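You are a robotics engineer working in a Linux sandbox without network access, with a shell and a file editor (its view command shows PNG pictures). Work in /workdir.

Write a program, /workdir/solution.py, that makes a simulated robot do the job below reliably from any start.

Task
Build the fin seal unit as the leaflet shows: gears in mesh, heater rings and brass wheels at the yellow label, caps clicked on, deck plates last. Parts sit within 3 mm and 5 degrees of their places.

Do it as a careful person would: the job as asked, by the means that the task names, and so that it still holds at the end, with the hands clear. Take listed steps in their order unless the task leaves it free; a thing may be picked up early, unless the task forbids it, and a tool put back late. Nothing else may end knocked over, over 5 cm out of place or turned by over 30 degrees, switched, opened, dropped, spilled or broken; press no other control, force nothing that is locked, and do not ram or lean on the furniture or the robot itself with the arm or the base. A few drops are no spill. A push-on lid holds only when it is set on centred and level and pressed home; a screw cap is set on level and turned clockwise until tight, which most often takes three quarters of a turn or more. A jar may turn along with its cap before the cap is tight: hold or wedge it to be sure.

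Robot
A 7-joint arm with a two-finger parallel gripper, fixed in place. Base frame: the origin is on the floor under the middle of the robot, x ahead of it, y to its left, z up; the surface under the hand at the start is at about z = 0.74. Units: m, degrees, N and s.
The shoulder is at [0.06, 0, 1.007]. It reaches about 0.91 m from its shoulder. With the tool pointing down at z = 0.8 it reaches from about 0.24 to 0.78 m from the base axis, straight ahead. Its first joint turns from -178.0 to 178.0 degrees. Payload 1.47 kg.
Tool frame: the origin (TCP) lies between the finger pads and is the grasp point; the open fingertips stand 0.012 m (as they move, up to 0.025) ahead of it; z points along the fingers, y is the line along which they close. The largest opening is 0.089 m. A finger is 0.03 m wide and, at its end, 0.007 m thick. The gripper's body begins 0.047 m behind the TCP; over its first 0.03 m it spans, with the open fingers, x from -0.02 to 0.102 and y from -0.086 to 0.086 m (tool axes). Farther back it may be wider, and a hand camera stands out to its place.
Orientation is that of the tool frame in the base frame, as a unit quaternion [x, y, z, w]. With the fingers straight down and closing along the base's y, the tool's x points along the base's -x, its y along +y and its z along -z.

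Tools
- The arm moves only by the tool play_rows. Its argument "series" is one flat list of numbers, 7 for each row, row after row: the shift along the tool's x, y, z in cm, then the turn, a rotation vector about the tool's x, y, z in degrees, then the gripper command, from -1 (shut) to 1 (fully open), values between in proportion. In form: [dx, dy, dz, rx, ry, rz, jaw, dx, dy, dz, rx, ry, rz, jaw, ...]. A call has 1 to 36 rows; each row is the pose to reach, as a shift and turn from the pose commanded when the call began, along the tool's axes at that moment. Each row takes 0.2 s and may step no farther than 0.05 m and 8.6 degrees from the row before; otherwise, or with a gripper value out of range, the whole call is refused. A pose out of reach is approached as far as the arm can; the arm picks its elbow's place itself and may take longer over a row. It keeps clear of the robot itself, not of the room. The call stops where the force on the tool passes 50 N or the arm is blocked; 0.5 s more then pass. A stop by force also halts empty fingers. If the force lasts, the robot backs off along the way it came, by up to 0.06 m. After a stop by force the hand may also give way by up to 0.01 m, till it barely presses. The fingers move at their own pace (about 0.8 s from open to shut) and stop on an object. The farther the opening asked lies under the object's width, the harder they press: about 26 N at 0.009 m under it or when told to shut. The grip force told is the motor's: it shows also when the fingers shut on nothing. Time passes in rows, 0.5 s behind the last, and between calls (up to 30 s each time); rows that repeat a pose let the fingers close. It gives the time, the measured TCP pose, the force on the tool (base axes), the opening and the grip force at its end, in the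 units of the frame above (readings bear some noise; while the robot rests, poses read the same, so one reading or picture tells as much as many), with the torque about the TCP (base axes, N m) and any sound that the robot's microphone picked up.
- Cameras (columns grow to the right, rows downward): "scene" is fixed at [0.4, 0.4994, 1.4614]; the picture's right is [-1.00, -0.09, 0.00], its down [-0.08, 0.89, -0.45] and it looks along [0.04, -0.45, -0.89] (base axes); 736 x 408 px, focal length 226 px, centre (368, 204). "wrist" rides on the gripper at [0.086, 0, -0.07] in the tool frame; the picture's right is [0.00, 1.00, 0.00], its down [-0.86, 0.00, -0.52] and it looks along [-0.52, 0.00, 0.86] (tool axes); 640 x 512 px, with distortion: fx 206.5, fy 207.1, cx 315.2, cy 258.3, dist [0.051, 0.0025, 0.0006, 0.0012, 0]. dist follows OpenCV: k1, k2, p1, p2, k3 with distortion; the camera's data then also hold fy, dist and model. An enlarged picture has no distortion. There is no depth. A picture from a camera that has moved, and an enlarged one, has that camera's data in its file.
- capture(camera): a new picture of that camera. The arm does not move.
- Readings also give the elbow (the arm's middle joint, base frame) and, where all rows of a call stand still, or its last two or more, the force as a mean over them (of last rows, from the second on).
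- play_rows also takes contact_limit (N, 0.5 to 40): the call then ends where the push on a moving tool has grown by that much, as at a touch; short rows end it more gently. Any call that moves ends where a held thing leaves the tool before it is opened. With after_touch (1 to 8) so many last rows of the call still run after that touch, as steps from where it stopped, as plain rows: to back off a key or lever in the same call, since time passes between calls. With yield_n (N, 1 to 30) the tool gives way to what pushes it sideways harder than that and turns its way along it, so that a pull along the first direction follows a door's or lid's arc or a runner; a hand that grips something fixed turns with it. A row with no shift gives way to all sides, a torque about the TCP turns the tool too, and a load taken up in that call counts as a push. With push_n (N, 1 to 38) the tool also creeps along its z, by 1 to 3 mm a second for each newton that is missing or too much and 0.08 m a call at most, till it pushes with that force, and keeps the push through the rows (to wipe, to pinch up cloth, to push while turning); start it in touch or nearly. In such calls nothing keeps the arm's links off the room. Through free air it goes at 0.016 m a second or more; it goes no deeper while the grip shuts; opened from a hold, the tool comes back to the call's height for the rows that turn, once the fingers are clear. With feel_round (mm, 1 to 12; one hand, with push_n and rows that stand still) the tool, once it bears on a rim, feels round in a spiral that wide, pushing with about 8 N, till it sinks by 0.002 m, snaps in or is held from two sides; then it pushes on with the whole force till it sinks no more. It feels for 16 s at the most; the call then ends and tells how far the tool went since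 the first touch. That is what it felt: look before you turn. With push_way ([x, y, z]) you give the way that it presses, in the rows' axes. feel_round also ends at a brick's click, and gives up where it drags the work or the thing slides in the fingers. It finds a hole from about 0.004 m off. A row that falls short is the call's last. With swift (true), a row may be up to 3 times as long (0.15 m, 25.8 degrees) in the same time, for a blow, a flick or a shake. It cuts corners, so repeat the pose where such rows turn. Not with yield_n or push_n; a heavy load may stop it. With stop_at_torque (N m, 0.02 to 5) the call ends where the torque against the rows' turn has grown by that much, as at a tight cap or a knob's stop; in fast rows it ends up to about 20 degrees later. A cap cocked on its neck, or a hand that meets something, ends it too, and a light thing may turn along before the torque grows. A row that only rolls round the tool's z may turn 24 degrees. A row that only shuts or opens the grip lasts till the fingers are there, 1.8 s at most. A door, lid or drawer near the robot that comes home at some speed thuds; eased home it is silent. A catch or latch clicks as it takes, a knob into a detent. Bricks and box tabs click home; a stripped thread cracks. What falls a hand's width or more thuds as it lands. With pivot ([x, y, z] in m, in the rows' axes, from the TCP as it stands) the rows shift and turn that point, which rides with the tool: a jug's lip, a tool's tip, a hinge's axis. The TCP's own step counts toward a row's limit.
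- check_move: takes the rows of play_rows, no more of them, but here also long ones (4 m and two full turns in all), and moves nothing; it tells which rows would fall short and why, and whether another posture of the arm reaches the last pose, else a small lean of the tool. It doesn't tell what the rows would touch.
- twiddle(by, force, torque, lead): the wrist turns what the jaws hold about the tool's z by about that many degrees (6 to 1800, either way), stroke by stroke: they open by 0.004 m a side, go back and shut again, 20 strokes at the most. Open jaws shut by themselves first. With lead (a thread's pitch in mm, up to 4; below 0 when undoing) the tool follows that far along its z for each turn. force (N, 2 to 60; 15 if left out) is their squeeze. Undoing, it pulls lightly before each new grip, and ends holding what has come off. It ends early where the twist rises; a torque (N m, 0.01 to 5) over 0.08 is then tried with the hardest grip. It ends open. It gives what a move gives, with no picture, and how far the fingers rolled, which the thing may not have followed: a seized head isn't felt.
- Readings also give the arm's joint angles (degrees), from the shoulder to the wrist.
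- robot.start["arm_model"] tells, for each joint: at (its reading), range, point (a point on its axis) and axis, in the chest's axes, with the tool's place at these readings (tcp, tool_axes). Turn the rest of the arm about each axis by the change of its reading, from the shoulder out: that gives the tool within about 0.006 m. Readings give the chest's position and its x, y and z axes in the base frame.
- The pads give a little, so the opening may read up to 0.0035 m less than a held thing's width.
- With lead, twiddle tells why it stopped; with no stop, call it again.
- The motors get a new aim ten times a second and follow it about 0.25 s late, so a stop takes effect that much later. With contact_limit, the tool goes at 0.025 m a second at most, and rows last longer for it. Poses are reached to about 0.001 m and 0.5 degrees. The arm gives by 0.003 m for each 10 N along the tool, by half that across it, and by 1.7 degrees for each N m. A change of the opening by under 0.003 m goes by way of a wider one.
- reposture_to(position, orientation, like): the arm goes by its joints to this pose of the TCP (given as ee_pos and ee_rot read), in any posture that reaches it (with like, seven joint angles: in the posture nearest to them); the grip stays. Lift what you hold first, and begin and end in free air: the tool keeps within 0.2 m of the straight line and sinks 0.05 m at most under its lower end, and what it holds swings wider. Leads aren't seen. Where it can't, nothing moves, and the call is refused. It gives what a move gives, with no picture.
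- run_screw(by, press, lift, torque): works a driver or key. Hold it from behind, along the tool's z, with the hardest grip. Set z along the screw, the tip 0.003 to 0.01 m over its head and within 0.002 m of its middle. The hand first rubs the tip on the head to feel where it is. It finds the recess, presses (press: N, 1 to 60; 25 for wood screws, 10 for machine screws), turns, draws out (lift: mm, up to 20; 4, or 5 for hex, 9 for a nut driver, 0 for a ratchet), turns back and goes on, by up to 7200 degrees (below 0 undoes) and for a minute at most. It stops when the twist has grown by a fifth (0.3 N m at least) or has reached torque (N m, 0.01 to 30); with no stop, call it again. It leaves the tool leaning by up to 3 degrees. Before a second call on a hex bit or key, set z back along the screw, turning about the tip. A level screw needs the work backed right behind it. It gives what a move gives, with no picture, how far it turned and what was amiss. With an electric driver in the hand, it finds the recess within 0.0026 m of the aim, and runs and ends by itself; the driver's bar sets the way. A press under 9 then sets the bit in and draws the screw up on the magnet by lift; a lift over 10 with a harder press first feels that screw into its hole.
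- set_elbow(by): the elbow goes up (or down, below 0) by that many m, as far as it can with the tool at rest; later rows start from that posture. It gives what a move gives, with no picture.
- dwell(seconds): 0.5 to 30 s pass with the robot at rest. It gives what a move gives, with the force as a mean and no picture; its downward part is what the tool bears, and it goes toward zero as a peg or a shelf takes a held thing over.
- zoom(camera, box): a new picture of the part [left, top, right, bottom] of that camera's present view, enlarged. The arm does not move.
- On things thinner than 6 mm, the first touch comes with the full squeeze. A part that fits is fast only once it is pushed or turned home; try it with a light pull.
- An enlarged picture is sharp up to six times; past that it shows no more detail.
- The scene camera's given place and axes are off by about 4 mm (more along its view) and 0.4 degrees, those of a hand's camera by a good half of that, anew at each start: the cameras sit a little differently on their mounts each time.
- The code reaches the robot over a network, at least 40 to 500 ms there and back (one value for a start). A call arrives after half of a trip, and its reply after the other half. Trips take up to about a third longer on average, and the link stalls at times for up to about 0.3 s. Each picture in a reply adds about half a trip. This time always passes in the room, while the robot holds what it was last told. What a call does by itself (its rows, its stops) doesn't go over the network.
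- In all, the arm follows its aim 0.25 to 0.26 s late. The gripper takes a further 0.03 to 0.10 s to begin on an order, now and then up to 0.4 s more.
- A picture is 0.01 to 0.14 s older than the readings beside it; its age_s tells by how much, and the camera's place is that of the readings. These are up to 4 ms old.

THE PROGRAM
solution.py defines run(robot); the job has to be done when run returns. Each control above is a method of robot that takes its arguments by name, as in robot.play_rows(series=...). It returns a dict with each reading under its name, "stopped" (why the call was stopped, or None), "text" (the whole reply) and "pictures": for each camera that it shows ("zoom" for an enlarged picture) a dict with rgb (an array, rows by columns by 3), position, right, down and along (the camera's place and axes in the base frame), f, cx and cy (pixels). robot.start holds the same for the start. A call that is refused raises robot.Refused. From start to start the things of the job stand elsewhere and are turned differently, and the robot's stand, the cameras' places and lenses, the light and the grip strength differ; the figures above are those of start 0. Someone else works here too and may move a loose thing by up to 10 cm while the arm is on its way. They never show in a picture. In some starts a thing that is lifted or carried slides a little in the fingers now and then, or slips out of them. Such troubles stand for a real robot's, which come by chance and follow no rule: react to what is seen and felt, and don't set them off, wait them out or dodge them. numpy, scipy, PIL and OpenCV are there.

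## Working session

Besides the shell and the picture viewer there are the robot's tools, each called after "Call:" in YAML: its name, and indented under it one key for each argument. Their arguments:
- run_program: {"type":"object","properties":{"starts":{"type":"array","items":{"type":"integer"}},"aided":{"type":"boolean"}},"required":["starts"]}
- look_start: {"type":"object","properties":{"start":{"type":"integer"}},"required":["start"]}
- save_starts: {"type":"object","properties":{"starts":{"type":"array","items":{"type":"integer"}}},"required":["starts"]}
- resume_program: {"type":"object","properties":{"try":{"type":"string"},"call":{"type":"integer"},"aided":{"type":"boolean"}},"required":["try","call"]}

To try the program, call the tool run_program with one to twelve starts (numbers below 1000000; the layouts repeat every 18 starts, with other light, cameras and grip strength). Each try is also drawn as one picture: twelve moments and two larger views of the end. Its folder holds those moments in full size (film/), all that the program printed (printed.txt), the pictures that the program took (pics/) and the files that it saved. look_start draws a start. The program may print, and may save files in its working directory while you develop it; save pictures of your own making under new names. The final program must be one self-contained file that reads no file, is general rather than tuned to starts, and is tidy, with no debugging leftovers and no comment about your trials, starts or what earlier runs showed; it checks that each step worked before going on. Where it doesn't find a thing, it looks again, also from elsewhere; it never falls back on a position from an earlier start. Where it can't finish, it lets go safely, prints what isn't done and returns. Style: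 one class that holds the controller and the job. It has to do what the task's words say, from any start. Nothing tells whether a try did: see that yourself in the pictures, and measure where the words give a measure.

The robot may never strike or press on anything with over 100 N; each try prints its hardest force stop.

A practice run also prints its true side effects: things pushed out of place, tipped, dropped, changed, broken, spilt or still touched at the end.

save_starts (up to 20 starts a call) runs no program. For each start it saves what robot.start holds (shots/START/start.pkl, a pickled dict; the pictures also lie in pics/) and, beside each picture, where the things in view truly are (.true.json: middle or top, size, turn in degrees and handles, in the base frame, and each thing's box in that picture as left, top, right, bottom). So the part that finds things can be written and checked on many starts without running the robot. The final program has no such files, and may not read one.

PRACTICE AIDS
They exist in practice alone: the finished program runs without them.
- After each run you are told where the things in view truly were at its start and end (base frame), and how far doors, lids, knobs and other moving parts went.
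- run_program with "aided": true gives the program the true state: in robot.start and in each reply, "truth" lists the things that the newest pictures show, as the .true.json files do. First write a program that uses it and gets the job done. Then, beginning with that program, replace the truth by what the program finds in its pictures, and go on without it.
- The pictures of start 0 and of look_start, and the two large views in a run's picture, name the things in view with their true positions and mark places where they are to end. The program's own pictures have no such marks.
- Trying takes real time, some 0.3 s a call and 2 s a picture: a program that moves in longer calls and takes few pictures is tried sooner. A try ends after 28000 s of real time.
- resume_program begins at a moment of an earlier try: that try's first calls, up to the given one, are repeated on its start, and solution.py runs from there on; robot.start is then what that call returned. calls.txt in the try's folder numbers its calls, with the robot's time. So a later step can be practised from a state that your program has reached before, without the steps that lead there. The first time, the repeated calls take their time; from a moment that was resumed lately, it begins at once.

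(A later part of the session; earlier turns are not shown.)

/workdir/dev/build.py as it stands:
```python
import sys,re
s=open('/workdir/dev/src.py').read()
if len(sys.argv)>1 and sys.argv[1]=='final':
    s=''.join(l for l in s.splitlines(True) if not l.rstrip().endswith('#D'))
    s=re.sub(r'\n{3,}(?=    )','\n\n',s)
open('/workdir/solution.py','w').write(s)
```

```bash
cd /workdir && tail -n 30 dev/src.py && cat /tmp/h.py; cat dev/exp_rec.py; cat dev/bx.sh; cat dev/tr.sh; cat dev/lg.sh; ls; ls dev; ls runs 2>/dev/null | tail -30
```

```text
            self.mend_posture()
        if self.held:
            self.put_down()
        self.let_go()
        bearing = self.polar(self.aim.pos)[1]
        self.travel(Frame(self.around(0.4, bearing, self.table + 0.28), self.downward(bearing + 90)))

    def persist(self, step, attempts=ATTEMPTS):
        """Tries a step again while it does not work; tells whether it worked in the end."""
        for attempt in range(attempts):
            try:
                step(attempt)
                return True
            except (Trouble, self.robot.Refused) as trouble:
                print(f"Attempt {attempt + 1}: {trouble}.")
                self.note("TROUBLE", trouble)  #D
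        return False

    def build(self):
        if self.persist(lambda _: self.locate_base(), len(SWEEPS)):
            while len(self.done) < len(SLOTS) and self.persist(self.fit_next):
                pass
        if not self.persist(self.withdraw, 3):
            print("The hand could not withdraw.")
        missing = [slot.name for slot in SLOTS[len(self.done):]]
        print("Not fitted: " + ", ".join(missing) if missing else "The fin seal unit is built.")


def run(robot):
    FinSealBuilder(robot).build()
s=open('/workdir/dev/src.py').read()
def rep(a,b,n=1):
    global s
    assert s.count(a)==n,(s.count(a),a)
    s=s.replace(a,b)
def done(): open('/workdir/dev/src.py','w').write(s)


ODDS = {"cap": 0.7, "spacer": 0.8, "heater ring": 0.4, "idler": 0.3, "steel gear": 0.25, "deck plate": 0.2}


class Exp(FinSealBuilder):
    def __init__(self, robot):
        super().__init__(robot)
        self.rng = np.random.default_rng(int(abs(self.lens["f"] * 1000 + self.aim.pos[0] * 1e5)) % 100000)
        self.seen = set()

    def install(self, slot):
        rng = self.rng
        if slot not in self.seen and rng.random() < ODDS.get(slot.name, 0.25):
            self.seen.add(slot)
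            goal, unit = self.raised(self.choose_pose(slot)), rng.random() < 0.45
            self.rise_clear()
            path = self.arc(self.aim, goal)
            n = len(path) - 1 - int(rng.integers(0, 3)) if unit else int(rng.integers(0, max(len(path) - 4, 1)))
            n = max(n, 1)
            self.play(path[:n], 0.048)
            self.held, series, last = None, [], self.aim
            for i, pose in enumerate((path[n:] + [goal] * 3)[:3]):
                w = 2 * (KINDS[slot.name].grip + 0.006) / FULL_OPENING - 1
                series += [*100 * self.local(self.aim, pose.pos), *(self.aim.rot.inv() * pose.rot).as_rotvec(degrees=True), w]
                last = pose
            self.state = self.robot.play_rows(series=[float(x) for x in series])
            self.aim, self.focus = last, path[min(n, len(path) - 1)].pos
            self.note("DROP", slot.name, unit, self.local(self.base, self.focus) * 1000, self.state.get("heard"))
            raise Trouble("dropped on purpose")
        self.seen.add(slot)
        super().install(slot)
        if slot == SLOTS[13] and self.clicked:
            self.note("TEST latched")
            self.try_cap(slot)

    def press(self, reach):
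        if len(self.done) == 14 and "soft" not in self.seen:
            return
        super().press(reach)

    def try_cap(self, slot):
        if len(self.done) == 14:
            self.seen.add("soft")
        super().try_cap(slot)


def run(robot):
    Exp(robot).build()
#!/bin/bash
cd /workdir; python3 dev/build.py; cat dev/$1 >> solution.py; python3 -c "import ast;ast.parse(open('solution.py').read())"
#!/bin/bash
# usage: tr.sh runglob before after
for r in runs/$1; do echo "#### $r"; grep -vE "^(time_s|ee_|wrist_|moment|width|grasp_f|joint|elbow|chest|stopped in|heard)|time_s|place rating|grasp way" $r/log.txt | sed -e 's/stopped in row/row/; s/the force on the tool changed.*tool got/touch/; s/; the commanded pose is now the measured one//' | grep -B${2:-3} -A${3:-3} TROUBLE | cut -c1-${4:-170}; done
#!/bin/bash
# usage: lg.sh run t0 t1 [width]
grep -vE "^(time_s|ee_|wrist_|moment|width|grasp_f|joint|elbow|chest|stopped in|heard)|time_s|place rating|grasp way|finger room" runs/$1/log.txt | awk -v a=$2 -v b=$3 '{t=substr($1,2)+0; if (t>=a && t<=b) print}' | sed -e 's/stopped in row/row/; s/the force on the tool changed.*tool got/touch/; s/; the commanded pose is now the measured one//' | awk '!($3=="lying" && $(NF-7)+0<0.25 && $(NF-7)!~/\[/ && 0)' | cut -c1-${4:-150}
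dev
pics
runs
shots
solution.py
start0
build.py
bx.sh
det.py
e1.py
e10.py
e11.py
e12.py
e13.py
e14.py
e15.py
e16.py
e17.py
e18.py
e19.py
e2.py
e20.py
e21.py
e22.py
e23.py
e24.py
e3.py
e4.py
e5.py
e6.py
e7.py
e8.py
e9.py
exp_drop.py
exp_hand.py
exp_pull.py
exp_reach.py
exp_rec.py
fit.py
head.py
lg.sh
mock.py
mosaic.py
off.py
sh.py
sh2.py
sheet.py
slips.py
src.py
src_v1.py
src_v2.py
src_v3.py
src_v4.py
t1.py
t2.py
t3.py
t4.py
tr.sh
util.py
vis.py
014_start1009
014_start1010
014_start1011
015_start0
016_start54
016_start55
016_start56
016_start57
016_start58
016_start59
016_start60
016_start61
016_start62
016_start63
016_start64
016_start65
017_start1
018_start1012
018_start1013
018_start1014
018_start1015
018_start1016
018_start1017
019_start1016
020_start1018
020_start1019
020_start1020
020_start1021
020_start1023
020_start1025
```

```bash
cd /workdir && python3 dev/build.py && grep -c "Exp" solution.py; df -h /workdir | tail -1; du -sh runs
```

```text
0
/dev/vda        252G   12G   70G  14% /
9.7G	runs
```

Call:
run_program:
  starts: [66,67,68,69,70,71,72,73,74,75,76,77]

```text
start 66: the program ran to its end; ended at 1062 s after 582 calls; force stops 0; side effects: none; picture: runs/021_start66/film.png
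truly, at the start (base frame, m): fin seal base middle [0.699, -0.207, 0.783], turned 88.0 degrees; steel gear middle [0.464, 0.052, 0.749], turned -38.0 degrees; plain spacer middle [0.69, 0.171, 0.747], turned -162.0 degrees; green pulling wheel middle [0.432, -0.337, 0.746], turned -16.0 degrees; steel gear middle [0.462, 0.207, 0.749], turned 108.0 degrees; plain spacer middle [0.51, 0.313, 0.747], turned 116.0 degrees; green pulling wheel middle [0.58, -0.35, 0.746], turned -90.0 degrees; steel gear middle [0.693, -0.014, 0.749], turned -157.0 degrees; heater ring middle [0.521, -0.61, 0.747], turned 143.0 degrees; brass sealing wheel middle [0.503, -0.471, 0.746], turned -157.0 degrees; steel gear middle [0.581, 0.09, 0.749], turned -92.0 degrees; heater ring middle [0.573, -0.419, 0.747], turned 72.0 degrees; brass sealing wheel middle [0.507, -0.332, 0.746], turned -82.0 degrees; nylon idler gear middle [0.653, 0.111, 0.749], turned -103.0 degrees; deck plate middle [0.427, -0.148, 0.75], turned -88.0 degrees; deck plate middle [0.54, -0.157, 0.75], turned -97.0 degrees
truly, at the end (base frame, m): fin seal base middle [0.699, -0.207, 0.783], turned 88.0 degrees; steel gear middle [0.675, -0.161, 0.766], turned -83.0 degrees; green pulling wheel middle [0.672, -0.252, 0.796], turned -48.0 degrees; steel gear middle [0.672, -0.251, 0.766], turned 97.0 degrees; green pulling wheel middle [0.722, -0.253, 0.796], turned -98.0 degrees; heater ring middle [0.675, -0.162, 0.783], turned -95.0 degrees; brass sealing wheel middle [0.675, -0.161, 0.796], turned -174.0 degrees; brass sealing wheel middle [0.725, -0.163, 0.796], turned -89.0 degrees; nylon idler gear middle [0.674, -0.207, 0.766], turned -114.0 degrees; deck plate middle [0.726, -0.208, 0.83], turned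 -92.0 degrees; deck plate middle [0.67, -0.206, 0.83], turned 88.0 degrees
Attempt 1: the steel gear slipped out of the fingers.
Attempt 2: the steel gear slipped out of the fingers.
Attempt 1: the spacer does not lie as it was seen.
Attempt 1: the brass wheel slipped out of the fingers.
The fin seal unit is built.

start 67: the program ran to its end; ended at 767 s after 510 calls; force stops 0; side effects: none; picture: runs/021_start67/film.png
truly, at the start (base frame, m): fin seal base middle [0.696, -0.074, 0.783], turned -94.0 degrees; steel gear middle [0.506, 0.173, 0.749], turned 46.0 degrees; plain spacer middle [0.69, 0.216, 0.747], turned 171.0 degrees; green pulling wheel middle [0.505, -0.226, 0.746], turned 109.0 degrees; steel gear middle [0.471, 0.301, 0.749], turned -105.0 degrees; plain spacer middle [0.572, 0.455, 0.747], turned -84.0 degrees; green pulling wheel middle [0.642, -0.282, 0.746], turned -107.0 degrees; steel gear middle [0.62, 0.172, 0.749], turned -93.0 degrees; heater ring middle [0.569, -0.53, 0.747], turned -38.0 degrees; brass sealing wheel middle [0.519, -0.413, 0.746], turned -127.0 degrees; steel gear middle [0.606, 0.299, 0.749], turned 146.0 degrees; heater ring middle [0.684, -0.444, 0.747], turned 162.0 degrees; brass sealing wheel middle [0.61, -0.369, 0.746], turned -68.0 degrees; nylon idler gear middle [0.677, 0.106, 0.749], turned -180.0 degrees; deck plate middle [0.491, -0.011, 0.75], turned -95.0 degrees; deck plate middle [0.576, -0.05, 0.75], turned -90.0 degrees
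truly, at the end (base frame, m): fin seal base middle [0.696, -0.074, 0.783], turned -94.0 degrees; steel gear middle [0.674, -0.028, 0.766], turned -112.0 degrees; green pulling wheel middle [0.673, -0.028, 0.796], turned 175.0 degrees; steel gear middle [0.718, -0.121, 0.766], turned -102.0 degrees; green pulling wheel middle [0.723, -0.031, 0.796], turned -17.0 degrees; steel gear middle [0.723, -0.031, 0.766], turned -156.0 degrees; brass sealing wheel middle [0.718, -0.121, 0.796], turned -157.0 degrees; steel gear middle [0.668, -0.118, 0.766], turned -111.0 degrees; heater ring middle [0.668, -0.117, 0.783], turned -152.0 degrees; brass sealing wheel middle [0.668, -0.118, 0.796], turned -89.0 degrees; nylon idler gear middle [0.72, -0.076, 0.766], turned 176.0 degrees; deck plate middle [0.668, -0.072, 0.83], turned 86.0 degrees; deck plate middle [0.724, -0.076, 0.83], turned -94.0 degrees; shaft cap middle [0.723, -0.031, 0.81], turned 177.0 degrees
The fin seal unit is built.

start 68: the program ran to its end; ended at 856 s after 485 calls; force stops 0; side effects: none; picture: runs/021_start68/film.png
truly, at the start (base frame, m): fin seal base middle [0.591, -0.118, 0.783], turned -92.0 degrees; steel gear middle [0.394, 0.091, 0.749], turned -119.0 degrees; plain spacer middle [0.668, 0.197, 0.747], turned 116.0 degrees; green pulling wheel middle [0.444, -0.367, 0.746], turned -71.0 degrees; steel gear middle [0.41, 0.224, 0.749], turned -109.0 degrees; plain spacer middle [0.619, 0.053, 0.747], turned 39.0 degrees; green pulling wheel middle [0.525, -0.295, 0.746], turned -86.0 degrees; steel gear middle [0.513, 0.096, 0.749], turned -109.0 degrees; heater ring middle [0.428, -0.618, 0.747], turned 111.0 degrees; brass sealing wheel middle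 [0.413, -0.476, 0.746], turned 53.0 degrees; steel gear middle [0.503, 0.194, 0.749], turned -115.0 degrees; heater ring middle [0.57, -0.452, 0.747], turned 58.0 degrees; brass sealing wheel middle [0.541, -0.369, 0.746], turned -83.0 degrees; nylon idler gear middle [0.669, 0.131, 0.749], turned -70.0 degrees; deck plate middle [0.379, -0.162, 0.75], turned -87.0 degrees; deck plate middle [0.467, -0.122, 0.75], turned -89.0 degrees
truly, at the end (base frame, m): fin seal base middle [0.591, -0.118, 0.783], turned -92.0 degrees; steel gear middle [0.615, -0.163, 0.766], turned -173.0 degrees; green pulling wheel middle [0.617, -0.074, 0.796], turned -98.0 degrees; steel gear middle [0.567, -0.072, 0.766], turned -2.0 degrees; green pulling wheel middle [0.567, -0.072, 0.796], turned -97.0 degrees; steel gear middle [0.617, -0.074, 0.766], turned -137.0 degrees; brass sealing wheel middle [0.615, -0.164, 0.796], turned 33.0 degrees; steel gear middle [0.565, -0.162, 0.766], turned -3.0 degrees; brass sealing wheel middle [0.565, -0.162, 0.796], turned -102.0 degrees; nylon idler gear middle [0.616, -0.119, 0.766], turned -70.0 degrees; deck plate middle [0.619, -0.119, 0.83], turned -92.0 degrees; deck plate middle [0.563, -0.117, 0.83], turned 88.0 degrees
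Attempt 1: the idler slipped out of the fingers.
Attempt 1: the deck plate slipped out of the fingers.
The fin seal unit is built.

start 69: the program ran to its end; ended at 1044 s after 531 calls; force stops 0; side effects: none; picture: runs/021_start69/film.png
truly, at the start (base frame, m): fin seal base middle [0.613, -0.035, 0.783], turned -94.0 degrees; steel gear middle [0.419, 0.159, 0.749], turned -6.0 degrees; plain spacer middle [0.786, 0.305, 0.747], turned 60.0 degrees; green pulling wheel middle [0.493, -0.338, 0.746], turned 162.0 degrees; steel gear middle [0.411, 0.312, 0.749], turned -6.0 degrees; plain spacer middle [0.369, 0.239, 0.747], turned 36.0 degrees; green pulling wheel middle [0.579, -0.244, 0.746], turned -22.0 degrees; steel gear middle [0.517, 0.152, 0.749], turned -81.0 degrees; heater ring middle [0.575, -0.39, 0.747], turned -34.0 degrees; brass sealing wheel middle [0.402, -0.351, 0.746], turned -93.0 degrees; steel gear middle [0.549, 0.263, 0.749], turned 4.0 degrees; heater ring middle [0.698, -0.48, 0.747], turned 119.0 degrees; brass sealing wheel middle [0.654, -0.396, 0.746], turned -68.0 degrees; nylon idler gear middle [0.768, 0.123, 0.749], turned 24.0 degrees; deck plate middle [0.385, -0.015, 0.75], turned -94.0 degrees; deck plate middle [0.473, -0.066, 0.75], turned -91.0 degrees
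truly, at the end (base frame, m): fin seal base middle [0.613, -0.035, 0.783], turned -94.0 degrees; steel gear middle [0.592, 0.011, 0.766], turned -163.0 degrees; green pulling wheel middle [0.642, 0.008, 0.796], turned -84.0 degrees; steel gear middle [0.635, -0.082, 0.766], turned -13.0 degrees; green pulling wheel middle [0.592, 0.011, 0.796], turned 43.0 degrees; steel gear middle [0.642, 0.008, 0.766], turned -68.0 degrees; heater ring middle [0.635, -0.082, 0.783], turned 49.0 degrees; brass sealing wheel middle [0.635, -0.082, 0.796], turned -124.0 degrees; steel gear middle [0.585, -0.078, 0.766], turned 104.0 degrees; brass sealing wheel middle [0.585, -0.078, 0.796], turned -74.0 degrees; nylon idler gear middle [0.639, -0.037, 0.766], turned -6.0 degrees; deck plate middle [0.585, -0.034, 0.83], turned 86.0 degrees; deck plate middle [0.642, -0.037, 0.83], turned -94.0 degrees
The fin seal unit is built.

start 70: the program ran to its end; ended at 967 s after 622 calls; force stops 0; side effects: none; picture: runs/021_start70/film.png
truly, at the start (base frame, m): fin seal base middle [0.613, -0.138, 0.783], turned -86.0 degrees; steel gear middle [0.43, 0.042, 0.749], turned -103.0 degrees; green pulling wheel middle [0.46, -0.309, 0.746], turned -105.0 degrees; steel gear middle [0.435, 0.154, 0.749], turned -80.0 degrees; plain spacer middle [0.702, 0.108, 0.747], turned 80.0 degrees; green pulling wheel middle [0.552, -0.392, 0.746], turned -170.0 degrees; steel gear middle [0.547, 0.049, 0.749], turned -61.0 degrees; heater ring middle [0.486, -0.51, 0.747], turned -139.0 degrees; brass sealing wheel middle [0.428, -0.398, 0.746], turned -6.0 degrees; steel gear middle [0.602, 0.147, 0.749], turned 159.0 degrees; heater ring middle [0.68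, -0.586, 0.747], turned 170.0 degrees; brass sealing wheel middle [0.59, -0.473, 0.746], turned -148.0 degrees; nylon idler gear middle [0.641, 0.045, 0.749], turned 80.0 degrees; deck plate middle [0.392, -0.143, 0.75], turned -92.0 degrees; deck plate middle [0.482, -0.138, 0.75], turned -89.0 degrees; shaft cap middle [0.647, 0.212, 0.747], turned -171.0 degrees
truly, at the end (base frame, m): fin seal base middle [0.613, -0.138, 0.783], turned -86.0 degrees; steel gear middle [0.591, -0.185, 0.766], turned 123.0 degrees; green pulling wheel middle [0.584, -0.095, 0.796], turned -103.0 degrees; steel gear middle [0.641, -0.182, 0.766], turned -144.0 degrees; green pulling wheel middle [0.634, -0.092, 0.796], turned 159.0 degrees; steel gear middle [0.634, -0.092, 0.766], turned -90.0 degrees; brass sealing wheel middle [0.641, -0.181, 0.796], turned -30.0 degrees; steel gear middle [0.585, -0.095, 0.766], turned 178.0 degrees; heater ring middle [0.641, -0.181, 0.783], turned -164.0 degrees; brass sealing wheel middle [0.591, -0.185, 0.796], turned -152.0 degrees; nylon idler gear middle [0.638, -0.137, 0.766], turned 67.0 degrees; deck plate middle [0.585, -0.14, 0.83], turned 94.0 degrees; deck plate middle [0.64, -0.136, 0.83], turned -86.0 degrees
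Attempt 1: the steel gear slipped out of the fingers.
Attempt 1: the steel gear slipped out of the fingers.
Attempt 1: the brass wheel slipped out of the fingers.
Attempt 2: the brass wheel does not lie as it was seen.
Attempt 1: the cap sits badly in the fingers.
The fin seal unit is built.

start 71: the program ran to its end; ended at 916 s after 510 calls; force stops 0; side effects: none; picture: runs/021_start71/film.png
truly, at the start (base frame, m): fin seal base middle [0.671, -0.163, 0.783], turned -94.0 degrees; steel gear middle [0.41, 0.114, 0.749], turned 147.0 degrees; plain spacer middle [0.647, 0.275, 0.747], turned -92.0 degrees; green pulling wheel middle [0.417, -0.253, 0.746], turned 90.0 degrees; steel gear middle [0.445, 0.244, 0.749], turned 6.0 degrees; plain spacer middle [0.375, 0.257, 0.747], turned 70.0 degrees; green pulling wheel middle [0.529, -0.283, 0.746], turned -23.0 degrees; steel gear middle [0.59, 0.057, 0.749], turned -103.0 degrees; heater ring middle [0.503, -0.514, 0.747], turned 20.0 degrees; brass sealing wheel middle [0.396, -0.41, 0.746], turned -29.0 degrees; steel gear middle [0.538, 0.198, 0.749], turned -120.0 degrees; heater ring middle [0.644, -0.544, 0.747], turned -155.0 degrees; brass sealing wheel middle [0.549, -0.384, 0.746], turned 46.0 degrees; nylon idler gear middle [0.71, 0.082, 0.749], turned -109.0 degrees; deck plate middle [0.379, -0.083, 0.75], turned -88.0 degrees; deck plate middle [0.508, -0.093, 0.75], turned -91.0 degrees
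truly, at the end (base frame, m): fin seal base middle [0.671, -0.163, 0.783], turned -94.0 degrees; steel gear middle [0.698, -0.12, 0.766], turned 79.0 degrees; green pulling wheel middle [0.698, -0.12, 0.796], turned 52.0 degrees; steel gear middle [0.643, -0.207, 0.766], turned -79.0 degrees; green pulling wheel middle [0.649, -0.117, 0.796], turned -37.0 degrees; steel gear middle [0.648, -0.117, 0.766], turned -149.0 degrees; heater ring middle [0.643, -0.207, 0.783], turned 66.0 degrees; brass sealing wheel middle [0.643, -0.207, 0.796], turned -42.0 degrees; steel gear middle [0.693, -0.21, 0.766], turned -101.0 degrees; heater ring middle [0.692, -0.21, 0.783], turned -147.0 degrees; brass sealing wheel middle [0.693, -0.21, 0.796], turned 8.0 degrees; nylon idler gear middle [0.696, -0.165, 0.766], turned -116.0 degrees; deck plate middle [0.698, -0.166, 0.83], turned -94.0 degrees; deck plate middle [0.643, -0.161, 0.83], turned 86.0 degrees
Attempt 1: the steel gear slipped out of the fingers.
Attempt 1: the cap does not lie as it was seen.
The fin seal unit is built.

start 72: the program ran to its end; ended at 789 s after 481 calls; force stops 0; side effects: none; picture: runs/021_start72/film.png
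truly, at the start (base frame, m): fin seal base middle [0.611, 0.106, 0.783], turned 92.0 degrees; steel gear middle [0.435, 0.3, 0.749], turned -90.0 degrees; plain spacer middle [0.514, 0.64, 0.747], turned -48.0 degrees; green pulling wheel middle [0.508, -0.161, 0.746], turned 45.0 degrees; steel gear middle [0.36, 0.308, 0.749], turned 96.0 degrees; plain spacer middle [0.378, 0.385, 0.747], turned 127.0 degrees; green pulling wheel middle [0.484, -0.077, 0.746], turned 20.0 degrees; steel gear middle [0.552, 0.301, 0.749], turned 168.0 degrees; heater ring middle [0.531, -0.416, 0.747], turned 105.0 degrees; brass sealing wheel middle [0.4, -0.195, 0.746], turned 85.0 degrees; steel gear middle [0.538, 0.409, 0.749], turned -45.0 degrees; heater ring middle [0.601, -0.184, 0.747], turned 82.0 degrees; brass sealing wheel middle [0.603, -0.112, 0.746], turned 139.0 degrees; nylon idler gear middle [0.69, 0.287, 0.749], turned -78.0 degrees; deck plate middle [0.393, 0.115, 0.75], turned -81.0 degrees; deck plate middle [0.476, 0.1, 0.75], turned -90.0 degrees
truly, at the end (base frame, m): fin seal base middle [0.611, 0.106, 0.783], turned 92.0 degrees; green pulling wheel middle [0.638, 0.062, 0.796], turned 113.0 degrees; steel gear middle [0.588, 0.061, 0.766], turned 11.0 degrees; green pulling wheel middle [0.587, 0.061, 0.796], turned 112.0 degrees; steel gear middle [0.585, 0.151, 0.766], turned 101.0 degrees; brass sealing wheel middle [0.635, 0.152, 0.796], turned 169.0 degrees; brass sealing wheel middle [0.585, 0.151, 0.796], turned -130.0 degrees; nylon idler gear middle [0.586, 0.106, 0.766], turned -111.0 degrees; deck plate middle [0.639, 0.107, 0.83], turned -88.0 degrees; deck plate middle [0.583, 0.105, 0.83], turned 92.0 degrees
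Attempt 1: the steel gear is not between the fingers.
The fin seal unit is built.

start 73: the program ran to its end; ended at 793 s after 511 calls; force stops 0; side effects: none; picture: runs/021_start73/film.png
truly, at the start (base frame, m): fin seal base middle [0.6, -0.05, 0.783], turned -90.0 degrees; steel gear middle [0.439, 0.155, 0.749], turned -126.0 degrees; plain spacer middle [0.558, 0.366, 0.747], turned 157.0 degrees; green pulling wheel middle [0.431, -0.213, 0.746], turned 178.0 degrees; steel gear middle [0.432, 0.255, 0.749], turned -91.0 degrees; plain spacer middle [0.708, 0.202, 0.747], turned -45.0 degrees; green pulling wheel middle [0.553, -0.255, 0.746], turned -165.0 degrees; steel gear middle [0.552, 0.135, 0.749], turned 80.0 degrees; heater ring middle [0.381, -0.454, 0.747], turned 171.0 degrees; brass sealing wheel middle [0.412, -0.317, 0.746], turned -90.0 degrees; steel gear middle [0.535, 0.242, 0.749], turned -169.0 degrees; heater ring middle [0.448, -0.491, 0.747], turned -88.0 degrees; brass sealing wheel middle [0.567, -0.331, 0.746], turned -107.0 degrees; nylon idler gear middle [0.718, 0.096, 0.749], turned 115.0 degrees; deck plate middle [0.387, -0.05, 0.75], turned -88.0 degrees; deck plate middle [0.476, -0.05, 0.75], turned -90.0 degrees
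truly, at the end (base frame, m): fin seal base middle [0.6, -0.05, 0.783], turned -90.0 degrees; steel gear middle [0.575, -0.095, 0.766], turned 160.0 degrees; green pulling wheel middle [0.575, -0.005, 0.796], turned -111.0 degrees; steel gear middle [0.625, -0.005, 0.766], turned -171.0 degrees; green pulling wheel middle [0.625, -0.005, 0.796], turned 149.0 degrees; steel gear middle [0.625, -0.095, 0.766], turned 26.0 degrees; brass sealing wheel middle [0.625, -0.096, 0.796], turned -116.0 degrees; steel gear middle [0.575, -0.006, 0.766], turned 125.0 degrees; heater ring middle [0.625, -0.095, 0.783], turned 14.0 degrees; brass sealing wheel middle [0.575, -0.095, 0.796], turned -126.0 degrees; nylon idler gear middle [0.625, -0.05, 0.766], turned 116.0 degrees; deck plate middle [0.572, -0.05, 0.83], turned 90.0 degrees; deck plate middle [0.628, -0.051, 0.83], turned -90.0 degrees
Attempt 1: the green wheel does not lie as it was seen.
The fin seal unit is built.

start 74: the program ran to its end; ended at 744 s after 457 calls; force stops 0; side effects: none; picture: runs/021_start74/film.png
truly, at the start (base frame, m): fin seal base middle [0.673, -0.122, 0.783], turned -99.0 degrees; steel gear middle [0.463, 0.053, 0.749], turned -109.0 degrees; plain spacer middle [0.413, 0.224, 0.747], turned -32.0 degrees; green pulling wheel middle [0.404, -0.341, 0.746], turned 179.0 degrees; steel gear middle [0.485, 0.196, 0.749], turned 28.0 degrees; plain spacer middle [0.438, 0.338, 0.747], turned 59.0 degrees; green pulling wheel middle [0.582, -0.314, 0.746], turned -16.0 degrees; steel gear middle [0.593, 0.07, 0.749], turned -51.0 degrees; heater ring middle [0.449, -0.496, 0.747], turned -88.0 degrees; brass sealing wheel middle [0.491, -0.34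, 0.746], turned -89.0 degrees; steel gear middle [0.611, 0.23, 0.749], turned -44.0 degrees; heater ring middle [0.642, -0.476, 0.747], turned -78.0 degrees; brass sealing wheel middle [0.494, -0.418, 0.746], turned -129.0 degrees; nylon idler gear middle [0.685, 0.073, 0.749], turned 140.0 degrees; deck plate middle [0.448, -0.159, 0.75], turned -91.0 degrees; deck plate middle [0.532, -0.131, 0.75], turned -93.0 degrees
truly, at the end (base frame, m): fin seal base middle [0.673, -0.122, 0.783], turned -99.0 degrees; steel gear middle [0.641, -0.163, 0.766], turned 9.0 degrees; green pulling wheel middle [0.655, -0.074, 0.796], turned -103.0 degrees; steel gear middle [0.691, -0.17, 0.766], turned 36.0 degrees; green pulling wheel middle [0.704, -0.081, 0.796], turned 77.0 degrees; steel gear middle [0.655, -0.073, 0.766], turned 155.0 degrees; heater ring middle [0.641, -0.162, 0.783], turned -51.0 degrees; brass sealing wheel middle [0.691, -0.17, 0.796], turned -131.0 degrees; steel gear middle [0.705, -0.081, 0.766], turned -36.0 degrees; heater ring middle [0.691, -0.17, 0.783], turned -158.0 degrees; brass sealing wheel middle [0.641, -0.162, 0.796], turned -148.0 degrees; nylon idler gear middle [0.697, -0.125, 0.766], turned 127.0 degrees; deck plate middle [0.701, -0.126, 0.83], turned -99.0 degrees; deck plate middle [0.646, -0.118, 0.83], turned 81.0 degrees
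The fin seal unit is built.

start 75: the program ran to its end; ended at 849 s after 503 calls; force stops 0; side effects: none; picture: runs/021_start75/film.png
truly, at the start (base frame, m): fin seal base middle [0.589, 0.306, 0.783], turned 125.0 degrees; steel gear middle [0.303, 0.313, 0.749], turned 68.0 degrees; green pulling wheel middle [0.615, 0.001, 0.746], turned 40.0 degrees; steel gear middle [0.2, 0.474, 0.749], turned 109.0 degrees; plain spacer middle [0.461, 0.407, 0.747], turned 60.0 degrees; green pulling wheel middle [0.648, 0.107, 0.746], turned -43.0 degrees; steel gear middle [0.373, 0.381, 0.749], turned -34.0 degrees; heater ring middle [0.731, -0.215, 0.747], turned -112.0 degrees; brass sealing wheel middle [0.681, -0.064, 0.746], turned 71.0 degrees; steel gear middle [0.306, 0.511, 0.749], turned 27.0 degrees; heater ring middle [0.789, -0.071, 0.747], turned -50.0 degrees; brass sealing wheel middle [0.708, 0.036, 0.746], turned 101.0 degrees; nylon idler gear middle [0.421, 0.45, 0.749], turned 26.0 degrees; deck plate middle [0.442, 0.093, 0.75], turned -45.0 degrees; deck plate middle [0.496, 0.147, 0.75], turned -41.0 degrees; shaft cap middle [0.531, 0.53, 0.747], turned -48.0 degrees
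truly, at the end (base frame, m): fin seal base middle [0.589, 0.306, 0.783], turned 125.0 degrees; steel gear middle [0.543, 0.329, 0.766], turned 117.0 degrees; green pulling wheel middle [0.636, 0.284, 0.796], turned 29.0 degrees; steel gear middle [0.595, 0.254, 0.766], turned 28.0 degrees; green pulling wheel middle [0.595, 0.255, 0.796], turned -47.0 degrees; brass sealing wheel middle [0.543, 0.328, 0.796], turned 45.0 degrees; brass sealing wheel middle [0.584, 0.357, 0.796], turned -174.0 degrees; nylon idler gear middle [0.569, 0.292, 0.766], turned 11.0 degrees; deck plate middle [0.613, 0.322, 0.83], turned -55.0 degrees; deck plate middle [0.566, 0.29, 0.83], turned 125.0 degrees
Attempt 1: the idler does not lie as it was seen.
The fin seal unit is built.

start 76: the program ran to its end; ended at 918 s after 511 calls; force stops 0; side effects: none; picture: runs/021_start76/film.png
truly, at the start (base frame, m): fin seal base middle [0.614, -0.201, 0.783], turned -90.0 degrees; steel gear middle [0.416, -0.017, 0.749], turned -100.0 degrees; plain spacer middle [0.548, 0.283, 0.747], turned 107.0 degrees; green pulling wheel middle [0.375, -0.391, 0.746], turned -101.0 degrees; steel gear middle [0.441, 0.075, 0.749], turned 37.0 degrees; plain spacer middle [0.528, 0.239, 0.747], turned -118.0 degrees; green pulling wheel middle [0.546, -0.413, 0.746], turned -50.0 degrees; steel gear middle [0.549, -0.018, 0.749], turned -84.0 degrees; heater ring middle [0.504, -0.562, 0.747], turned 11.0 degrees; brass sealing wheel middle [0.457, -0.442, 0.746], turned -49.0 degrees; steel gear middle [0.553, 0.163, 0.749], turned 14.0 degrees; heater ring middle [0.487, -0.632, 0.747], turned 50.0 degrees; brass sealing wheel middle [0.585, -0.501,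 0.746], turned 119.0 degrees; nylon idler gear middle [0.634, 0.057, 0.749], turned 95.0 degrees; deck plate middle [0.376, -0.195, 0.75], turned -90.0 degrees; deck plate middle [0.469, -0.191, 0.75], turned -84.0 degrees
truly, at the end (base frame, m): fin seal base middle [0.614, -0.201, 0.783], turned -90.0 degrees; steel gear middle [0.589, -0.246, 0.766], turned 35.0 degrees; green pulling wheel middle [0.639, -0.156, 0.796], turned -128.0 degrees; steel gear middle [0.589, -0.156, 0.766], turned -109.0 degrees; green pulling wheel middle [0.589, -0.156, 0.796], turned -52.0 degrees; steel gear middle [0.639, -0.246, 0.766], turned -117.0 degrees; heater ring middle [0.589, -0.246, 0.783], turned 8.0 degrees; brass sealing wheel middle [0.639, -0.246, 0.796], turned -68.0 degrees; steel gear middle [0.639, -0.156, 0.766], turned -45.0 degrees; heater ring middle [0.639, -0.246, 0.783], turned 31.0 degrees; brass sealing wheel middle [0.589, -0.246, 0.796], turned 89.0 degrees; nylon idler gear middle [0.639, -0.201, 0.766], turned 90.0 degrees; deck plate middle [0.586, -0.201, 0.83], turned 89.0 degrees; deck plate middle [0.642, -0.201, 0.83], turned -90.0 degrees; fin seal leaflet middle [0.818, -0.141, 0.873], turned -93.0 degrees
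The fin seal unit is built.

start 77: the program ran to its end; ended at 1215 s after 472 calls; force stops 0; side effects: none; picture: runs/021_start77/film.png
truly, at the start (base frame, m): fin seal base middle [0.525, 0.428, 0.783], turned -54.0 degrees; steel gear middle [0.233, 0.409, 0.749], turned 81.0 degrees; plain spacer middle [0.164, 0.438, 0.747], turned -105.0 degrees; green pulling wheel middle [0.514, 0.168, 0.746], turned 51.0 degrees; steel gear middle [0.15, 0.517, 0.749], turned 43.0 degrees; plain spacer middle [0.105, 0.67, 0.747], turned -62.0 degrees; green pulling wheel middle [0.578, 0.226, 0.746], turned -40.0 degrees; steel gear middle [0.359, 0.549, 0.749], turned -16.0 degrees; heater ring middle [0.732, 0.047, 0.747], turned -7.0 degrees; brass sealing wheel middle [0.619, 0.1, 0.746], turned -80.0 degrees; steel gear middle [0.276, 0.498, 0.749], turned 173.0 degrees; heater ring middle [0.863, 0.11, 0.747], turned 162.0 degrees; brass sealing wheel middle [0.689, 0.252, 0.746], turned -173.0 degrees; nylon idler gear middle [0.411, 0.657, 0.749], turned -172.0 degrees; deck plate middle [0.337, 0.27, 0.75], turned -44.0 degrees; deck plate middle [0.407, 0.337, 0.75], turned -45.0 degrees
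truly, at the end (base frame, m): fin seal base middle [0.525, 0.428, 0.783], turned -54.0 degrees; steel gear middle [0.479, 0.449, 0.766], turned 108.0 degrees; plain spacer middle [0.237, 0.515, 0.747], turned -92.0 degrees; green pulling wheel middle [0.514, 0.168, 0.746], turned 51.0 degrees; steel gear middle [0.519, 0.479, 0.766], turned -44.0 degrees; plain spacer middle [0.105, 0.67, 0.747], turned -62.0 degrees; green pulling wheel middle [0.578, 0.226, 0.746], turned -40.0 degrees; steel gear middle [0.532, 0.377, 0.766], turned -89.0 degrees; heater ring middle [0.572, 0.406, 0.783], turned 73.0 degrees; brass sealing wheel middle [0.619, 0.1, 0.746], turned -80.0 degrees; heater ring middle [0.532, 0.377, 0.783], turned -140.0 degrees; brass sealing wheel middle [0.689, 0.252, 0.746], turned -173.0 degrees; deck plate middle [0.159, 0.587, 0.75], turned -14.0 degrees; deck plate middle [0.43, 0.365, 0.75], turned -57.0 degrees; shaft cap middle [0.269, 0.604, 0.747], turned -41.0 degrees; shaft cap middle [0.309, 0.713, 0.747], turned 15.0 degrees
Attempt 1: the steel gear slipped out of the fingers.
Attempt 1: the spacer slipped out of the fingers.
Attempt 2: the spacer slipped out of the fingers.
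Attempt 3: the spacer is not between the fingers.
Attempt 4: the spacer is not between the fingers.
Attempt 5: the fingers met something beside the spacer.
Attempt 6: the spacer is not between the fingers.
Attempt 7: the spacer is not between the fingers.
Attempt 8: the spacer is not where it was seen.
Attempt 9: the spacer is not between the fingers.
Attempt 10: the spacer is not between the fingers.
Not fitted: spacer, spacer, brass wheel, brass wheel, green wheel, green wheel, cap, cap, cap, cap, deck plate, deck plate
```

```bash
cd /workdir; grep -n "spacer" runs/021_start77/log.txt | head -3; grep -n TROUBLE runs/021_start77/log.txt; dev/lg.sh 021_start77 330 760 170 | head -120
```

```text
177:[401s p59] == Slot(name='spacer', xy=(-0.045, -0.025), z=0.036, turn=0) 0
183:[410s p61] measured spacer 0.926 [164.82 437.32 737.63] 0.0 moved [-0.1  -0.24  0.  ]
201:[419s p61] TROUBLE the spacer slipped out of the fingers
34:[87s p14] TROUBLE the steel gear slipped out of the fingers
201:[419s p61] TROUBLE the spacer slipped out of the fingers
228:[521s p70] TROUBLE the spacer slipped out of the fingers
245:[619s p79] TROUBLE the spacer is not between the fingers
265:[713s p88] TROUBLE the spacer is not between the fingers
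280:[798s p97] TROUBLE the fingers met something beside the spacer
295:[882s p106] TROUBLE the spacer is not between the fingers
308:[966s p115] TROUBLE the spacer is not between the fingers
318:[1017s p123] TROUBLE the spacer is not where it was seen
333:[1120s p132] TROUBLE the spacer is not between the fingers
350:[1205s p141] TROUBLE the spacer is not between the fingers
[330s p48]    stopped: row 5: touch heard None F [-0.1, 0.9, 0.6] [718.5 158.9 772. ] [2.6, 45.7, 7.8, 90.4, 37.5, 32.5, -86.7]
[330s p48] put down [719.99 161.89 738.93] lean 0.064 gap 0.0 left [-0.52  0.47  1.3 ] [2.6, 45.7, 7.8, 90.4, 37.5, 32.5, -86.7]
[336s p50] sight [('heate', 0.99, 720, 159), ('brass', 0.5, 622, 102), ('brass', 0.49, 719, 157), ('brass', 0.49, 720, 157), ('brass', 0.5, 718, 159), ('brass', 0.46, 719
[341s p51] measured heater ring 1.0 [719.23 159.96 737.63] 0.0 moved [-0.83  0.89  0.  ]
[348s p51] gripped 0.035 23.1 [0.1, -1.0, 0.6] [0.0, 0.02, 0.02] [-1.14 -0.56  0.04]
[353s p52] base 0.909 [ 0.57 -0.5   0.  ] -0.014
[356s p53] hold 0.9 [ 0.14 -0.55  0.  ] [-0.  0. -0.] w 0.035
[356s p53] hold 0.98 [-0.61 -0.86  0.79] [-0.   -1.99 -0.  ] w 0.035
[358s p53] over [-0.22 -0.33 -0.  ] [33.4, 33.3, 6.5, 92.4, -4.1, 54.6, -88.5]
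[360s p53]    stopped: row 1: touch heard None F [0.1, -2.8, -0.5] [531.7 377.4 834.8] [33.3, 33.9, 6.5, 92.4, -4.3, 54.0, -88.4]
[360s p53]   down [ -0.48   0.4  -33.6 ] [0.1, -2.8, -0.5] [0.01, -0.01, 0.02]
[367s p53]    stopped: row 2: touch heard None F [-1.5, -2.9, 0.5] [532.  377.4 801.2] [33.3, 37.0, 6.6, 93.4, -5.2, 50.1, -87.9]
[367s p53]   down [-0.67  0.63  0.  ] [-1.5, -2.9, 0.5] [-0.04, 0.0, 0.01]
[369s p54] seated 0.855 [0.01 0.07 1.2 ]
[369s p54] == Slot(name='heater ring', xy=(0.045, 0.025), z=0.036, turn=0) 0
[373s p55] sight [('heate', 1.0, 732, 44), ('brass', 0.48, 731, 43), ('brass', 0.48, 732, 43), ('brass', 0.49, 730, 44), ('brass', 0.46, 731, 44), ('brass', 0.46, 732, 44
[378s p56] measured heater ring 1.0 [731.42  46.48 737.63] 0.0 moved [-1.03  2.19  0.  ]
[384s p56] gripped 0.034 23.0 [-0.7, 0.3, 0.3] [-0.01, 0.01, -0.01] [0.26 1.64 1.04]
[389s p57] base 0.747 [-0.92 -0.1   0.  ] 0.034
[391s p58] hold 0.918 [ 0.09 -0.75  0.  ] [-0.  0.  0.] w 0.034
[391s p58] hold 0.908 [ 1.32 -0.9  -1.04] [0.   1.11 0.  ] w 0.034
[396s p58] over [ 0.67  0.1  -0.41] [28.1, 44.6, 15.3, 74.5, -12.4, 62.4, -130.9]
[398s p58]    stopped: row 2: touch heard None F [1.3, -0.1, 0.6] [573.3 406.5 802.1] [29.5, 47.4, 12.9, 76.2, -11.5, 57.7, -131.2]
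[398s p58]   down [-0.95  0.21  0.11] [1.3, -0.1, 0.6] [0.02, -0.01, -0.02]
[401s p59] seated 0.764 [0.38 0.08 1.7 ]
[401s p59] == Slot(name='spacer', xy=(-0.045, -0.025), z=0.036, turn=0) 0
[405s p60] sight [('heate', 0.42, 165, 436), ('heate', 0.42, 166, 436), ('heate', 0.43, 165, 438), ('heate', 0.43, 166, 438), ('space', 1.0, 165, 438)]
[410s p61] measured spacer 0.926 [164.82 437.32 737.63] 0.0 moved [-0.1  -0.24  0.  ]
[414s p61] gripped 0.022 23.0 [-0.5, 0.0, -0.8] [-0.02, 0.0, 0.01] [0.44 0.64 0.41]
[419s p61]    stopped: row 9: the held thing left the tool heard thud F [1.2, -2.2, -0.9] [452.9 453.1 877.1] [38.6, 30.6, 13.2, 90.9, -7.8, 59.8, -84.8]
[419s p61] TROUBLE the spacer slipped out of the fingers
[419s p61] == Slot(name='spacer', xy=(-0.045, -0.025), z=0.036, turn=0) 1
[433s p65] lying spacer 1.2569841 0.923 0.366 [328.66 307.82 770.56] lean 73.388 True
[433s p65] lying spacer 1.169031 0.804 0.319 [348.36 281.24 752.16] lean 73.616 True
[433s p65] lying spacer 1.0769161 0.746 0.309 [291.98 337.09 754.41] lean 73.191 True
[433s p65] lying spacer 1.0136496 0.473 0.311 [311.92 320.62 752.72] lean 70.499 True
[467s p69] lying spacer 1.0587784 0.907 0.326 [357.82 270.85 764.36] lean 70.906 True
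[467s p69] lying spacer 1.0278794 0.907 0.311 [309.82 317.07 765.02] lean 70.45 True
[467s p69] lying spacer 0.9998877 0.913 0.322 [332.72 295.16 764.33] lean 70.582 True
[467s p69] lying spacer 0.9896745 0.847 0.302 [280.86 345.44 764.45] lean 70.236 True
[467s p69] pinch 370 -55.286 room 3.5 width 0.014 turn -93.859 x,y up [ 28.14 -19.42] miss, gap [90.  0.]
[506s p69] at stray [-0.95  0.5   0.53] [60.7, 8.1, 1.3, 146.0, -68.0, 37.5, 171.3]
[508s p70] gripped 0.013 23.1 [1.0, 0.0, 1.0] [-0.02, -0.03, 0.05] [-1.46  1.15 -0.04]
[521s p70]    stopped: row 5: the held thing left the tool heard None F [0.2, -1.0, 0.9] [162.4 612.4 784.6] [72.4, 41.9, 10.3, 88.4, -9.0, 50.7, 99.7]
[521s p70] TROUBLE the spacer slipped out of the fingers
[521s p70] == Slot(name='spacer', xy=(-0.045, -0.025), z=0.036, turn=0) 2
[537s p74] lying spacer 0.9998661 0.904 0.39 [132.98 612.44 764.54] lean 71.627 True
[537s p74] lying spacer 0.9998592 0.892 0.376 [275.69 576.87 762.02] lean 72.215 True
[537s p74] lying spacer 0.9998429 0.913 0.364 [217.2  591.22 764.21] lean 71.495 True
[537s p74] lying spacer 0.9961403 0.909 0.386 [ 98.78 620.84 764.62] lean 71.2 True
[537s p74]    mend [45.4, 31.0, 52.2, 83.9, -24.9, 76.9, -116.3]
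[561s p74]    posture None [79.9, 4.4, 4.3, 103.2, -0.2, 72.5, -131.3]
[574s p78] lying spacer 1.0367553 0.908 0.323 [184.03 599.62 764.11] lean 69.55 True
[574s p78] lying spacer 0.999987 0.903 0.321 [147.77 608.53 764.82] lean 69.297 True
[574s p78] lying spacer 0.99693483 0.882 0.323 [122.88 614.78 764.89] lean 69.358 True
[574s p78] lying spacer 0.97808796 0.901 0.258 [152.46 577.14 749.61] lean 64.138 True
[574s p78] pinch 464 -53.426 room 3.5 width 0.014 turn 82.766 x,y up [-9.35 20.64] miss, gap [90.  0.]
[574s p78]    mend [114.5, 32.9, -43.7, 86.5, 23.4, 69.9, 119.2]
[602s p78]    posture None [80.6, 4.4, 0.8, 103.3, 0.2, 72.4, 133.3]
[618s p78] at stray [-0.32  0.21 -1.49] [72.7, 32.6, 13.7, 109.8, -48.0, 26.6, -40.6]
[619s p79] gripped 0.0 19.2 [-0.4, 0.6, 0.1] [0.01, -0.01, 0.04] [-0.35  0.26 -1.25]
[619s p79] TROUBLE the spacer is not between the fingers
[619s p79] == Slot(name='spacer', xy=(-0.045, -0.025), z=0.036, turn=0) 3
[624s p80]    mend [56.5, 26.6, 40.5, 85.2, -17.7, 74.8, -120.4]
[627s p80]    posture None [82.8, 4.2, 5.2, 103.7, -0.6, 72.1, -130.9]
[637s p83] lying spacer 0.9998964 0.914 0.359 [112.9  617.41 765.4 ] lean 68.001 True
[637s p83] lying spacer 0.9998883 0.908 0.352 [182.07 599.96 765.26] lean 70.122 True
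[637s p83] lying spacer 0.99976003 0.916 0.362 [213.06 592.06 765.23] lean 69.207 True
[637s p83] lying spacer 0.98623335 0.925 0.295 [251.89 551.78 749.59] lean 64.566 True
[637s p83]    mend [112.2, 26.3, -40.7, 85.6, 17.6, 74.5, 120.6]
[661s p83]    posture None [80.3, 4.1, 0.2, 103.6, 0.0, 72.2, 131.4]
[674s p87] lying spacer 0.9999982 0.902 0.338 [239.87 586.07 763.06] lean 69.314 True
[674s p87] lying spacer 0.9990358 0.875 0.325 [283.04 575.93 760.94] lean 68.485 True
[674s p87] lying spacer 0.9855098 0.921 0.283 [258.55 550.36 749.64] lean 64.176 True
[674s p87] lying spacer 0.9748573 0.883 0.274 [231.65 557.03 749.56] lean 64.151 True
[674s p87] pinch 418 18.485 room 3.5 width 0.022 turn 11.937 x,y up [ -9.7  -13.93] miss, gap [17.48  1.71]
[674s p87]    mend [38.5, 32.8, 43.8, 86.3, -23.7, 70.6, -118.8]
[700s p87]    posture None [67.8, 4.3, 3.8, 103.4, -0.4, 72.4, -132.8]
[711s p87]    stopped: row 1: touch heard None F [0.3, -0.3, 1.8] [289.9 587.  779.7] [68.1, 56.8, -5.9, 60.8, 15.7, 76.9, -23.0]
[711s p87] at stray [-0.49 -0.29  2.5 ] [68.1, 56.8, -5.9, 60.8, 15.7, 76.9, -23.0]
[713s p88] gripped 0.0 17.0 [1.3, 1.0, 5.0] [-0.02, 0.02, 0.0] [-1.1  -0.77  5.45]
[713s p88] TROUBLE the spacer is not between the fingers
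[713s p88] == Slot(name='spacer', xy=(-0.045, -0.025), z=0.036, turn=0) 4
[731s p92] lying spacer 1.0668938 0.878 0.412 [394.5  451.76 750.18] lean 83.886 True
[731s p92] lying spacer 0.99996054 0.916 0.355 [223.24 586.   765.87] lean 69.441 True
[731s p92] lying spacer 0.99973387 0.916 0.376 [169.07 599.79 765.31] lean 70.03 True
[731s p92] lying spacer 0.99406636 0.904 0.335 [266.86 574.39 751.09] lean 74.43 True
[753s p93]    mend [90.1, 20.6, -44.2, 101.9, 15.9, 63.9, 122.2]
[756s p93]    posture None [53.8, 4.2, -2.3, 103.5, 0.1, 72.1, 133.0]
```

View /workdir/runs/021_start77/film.png

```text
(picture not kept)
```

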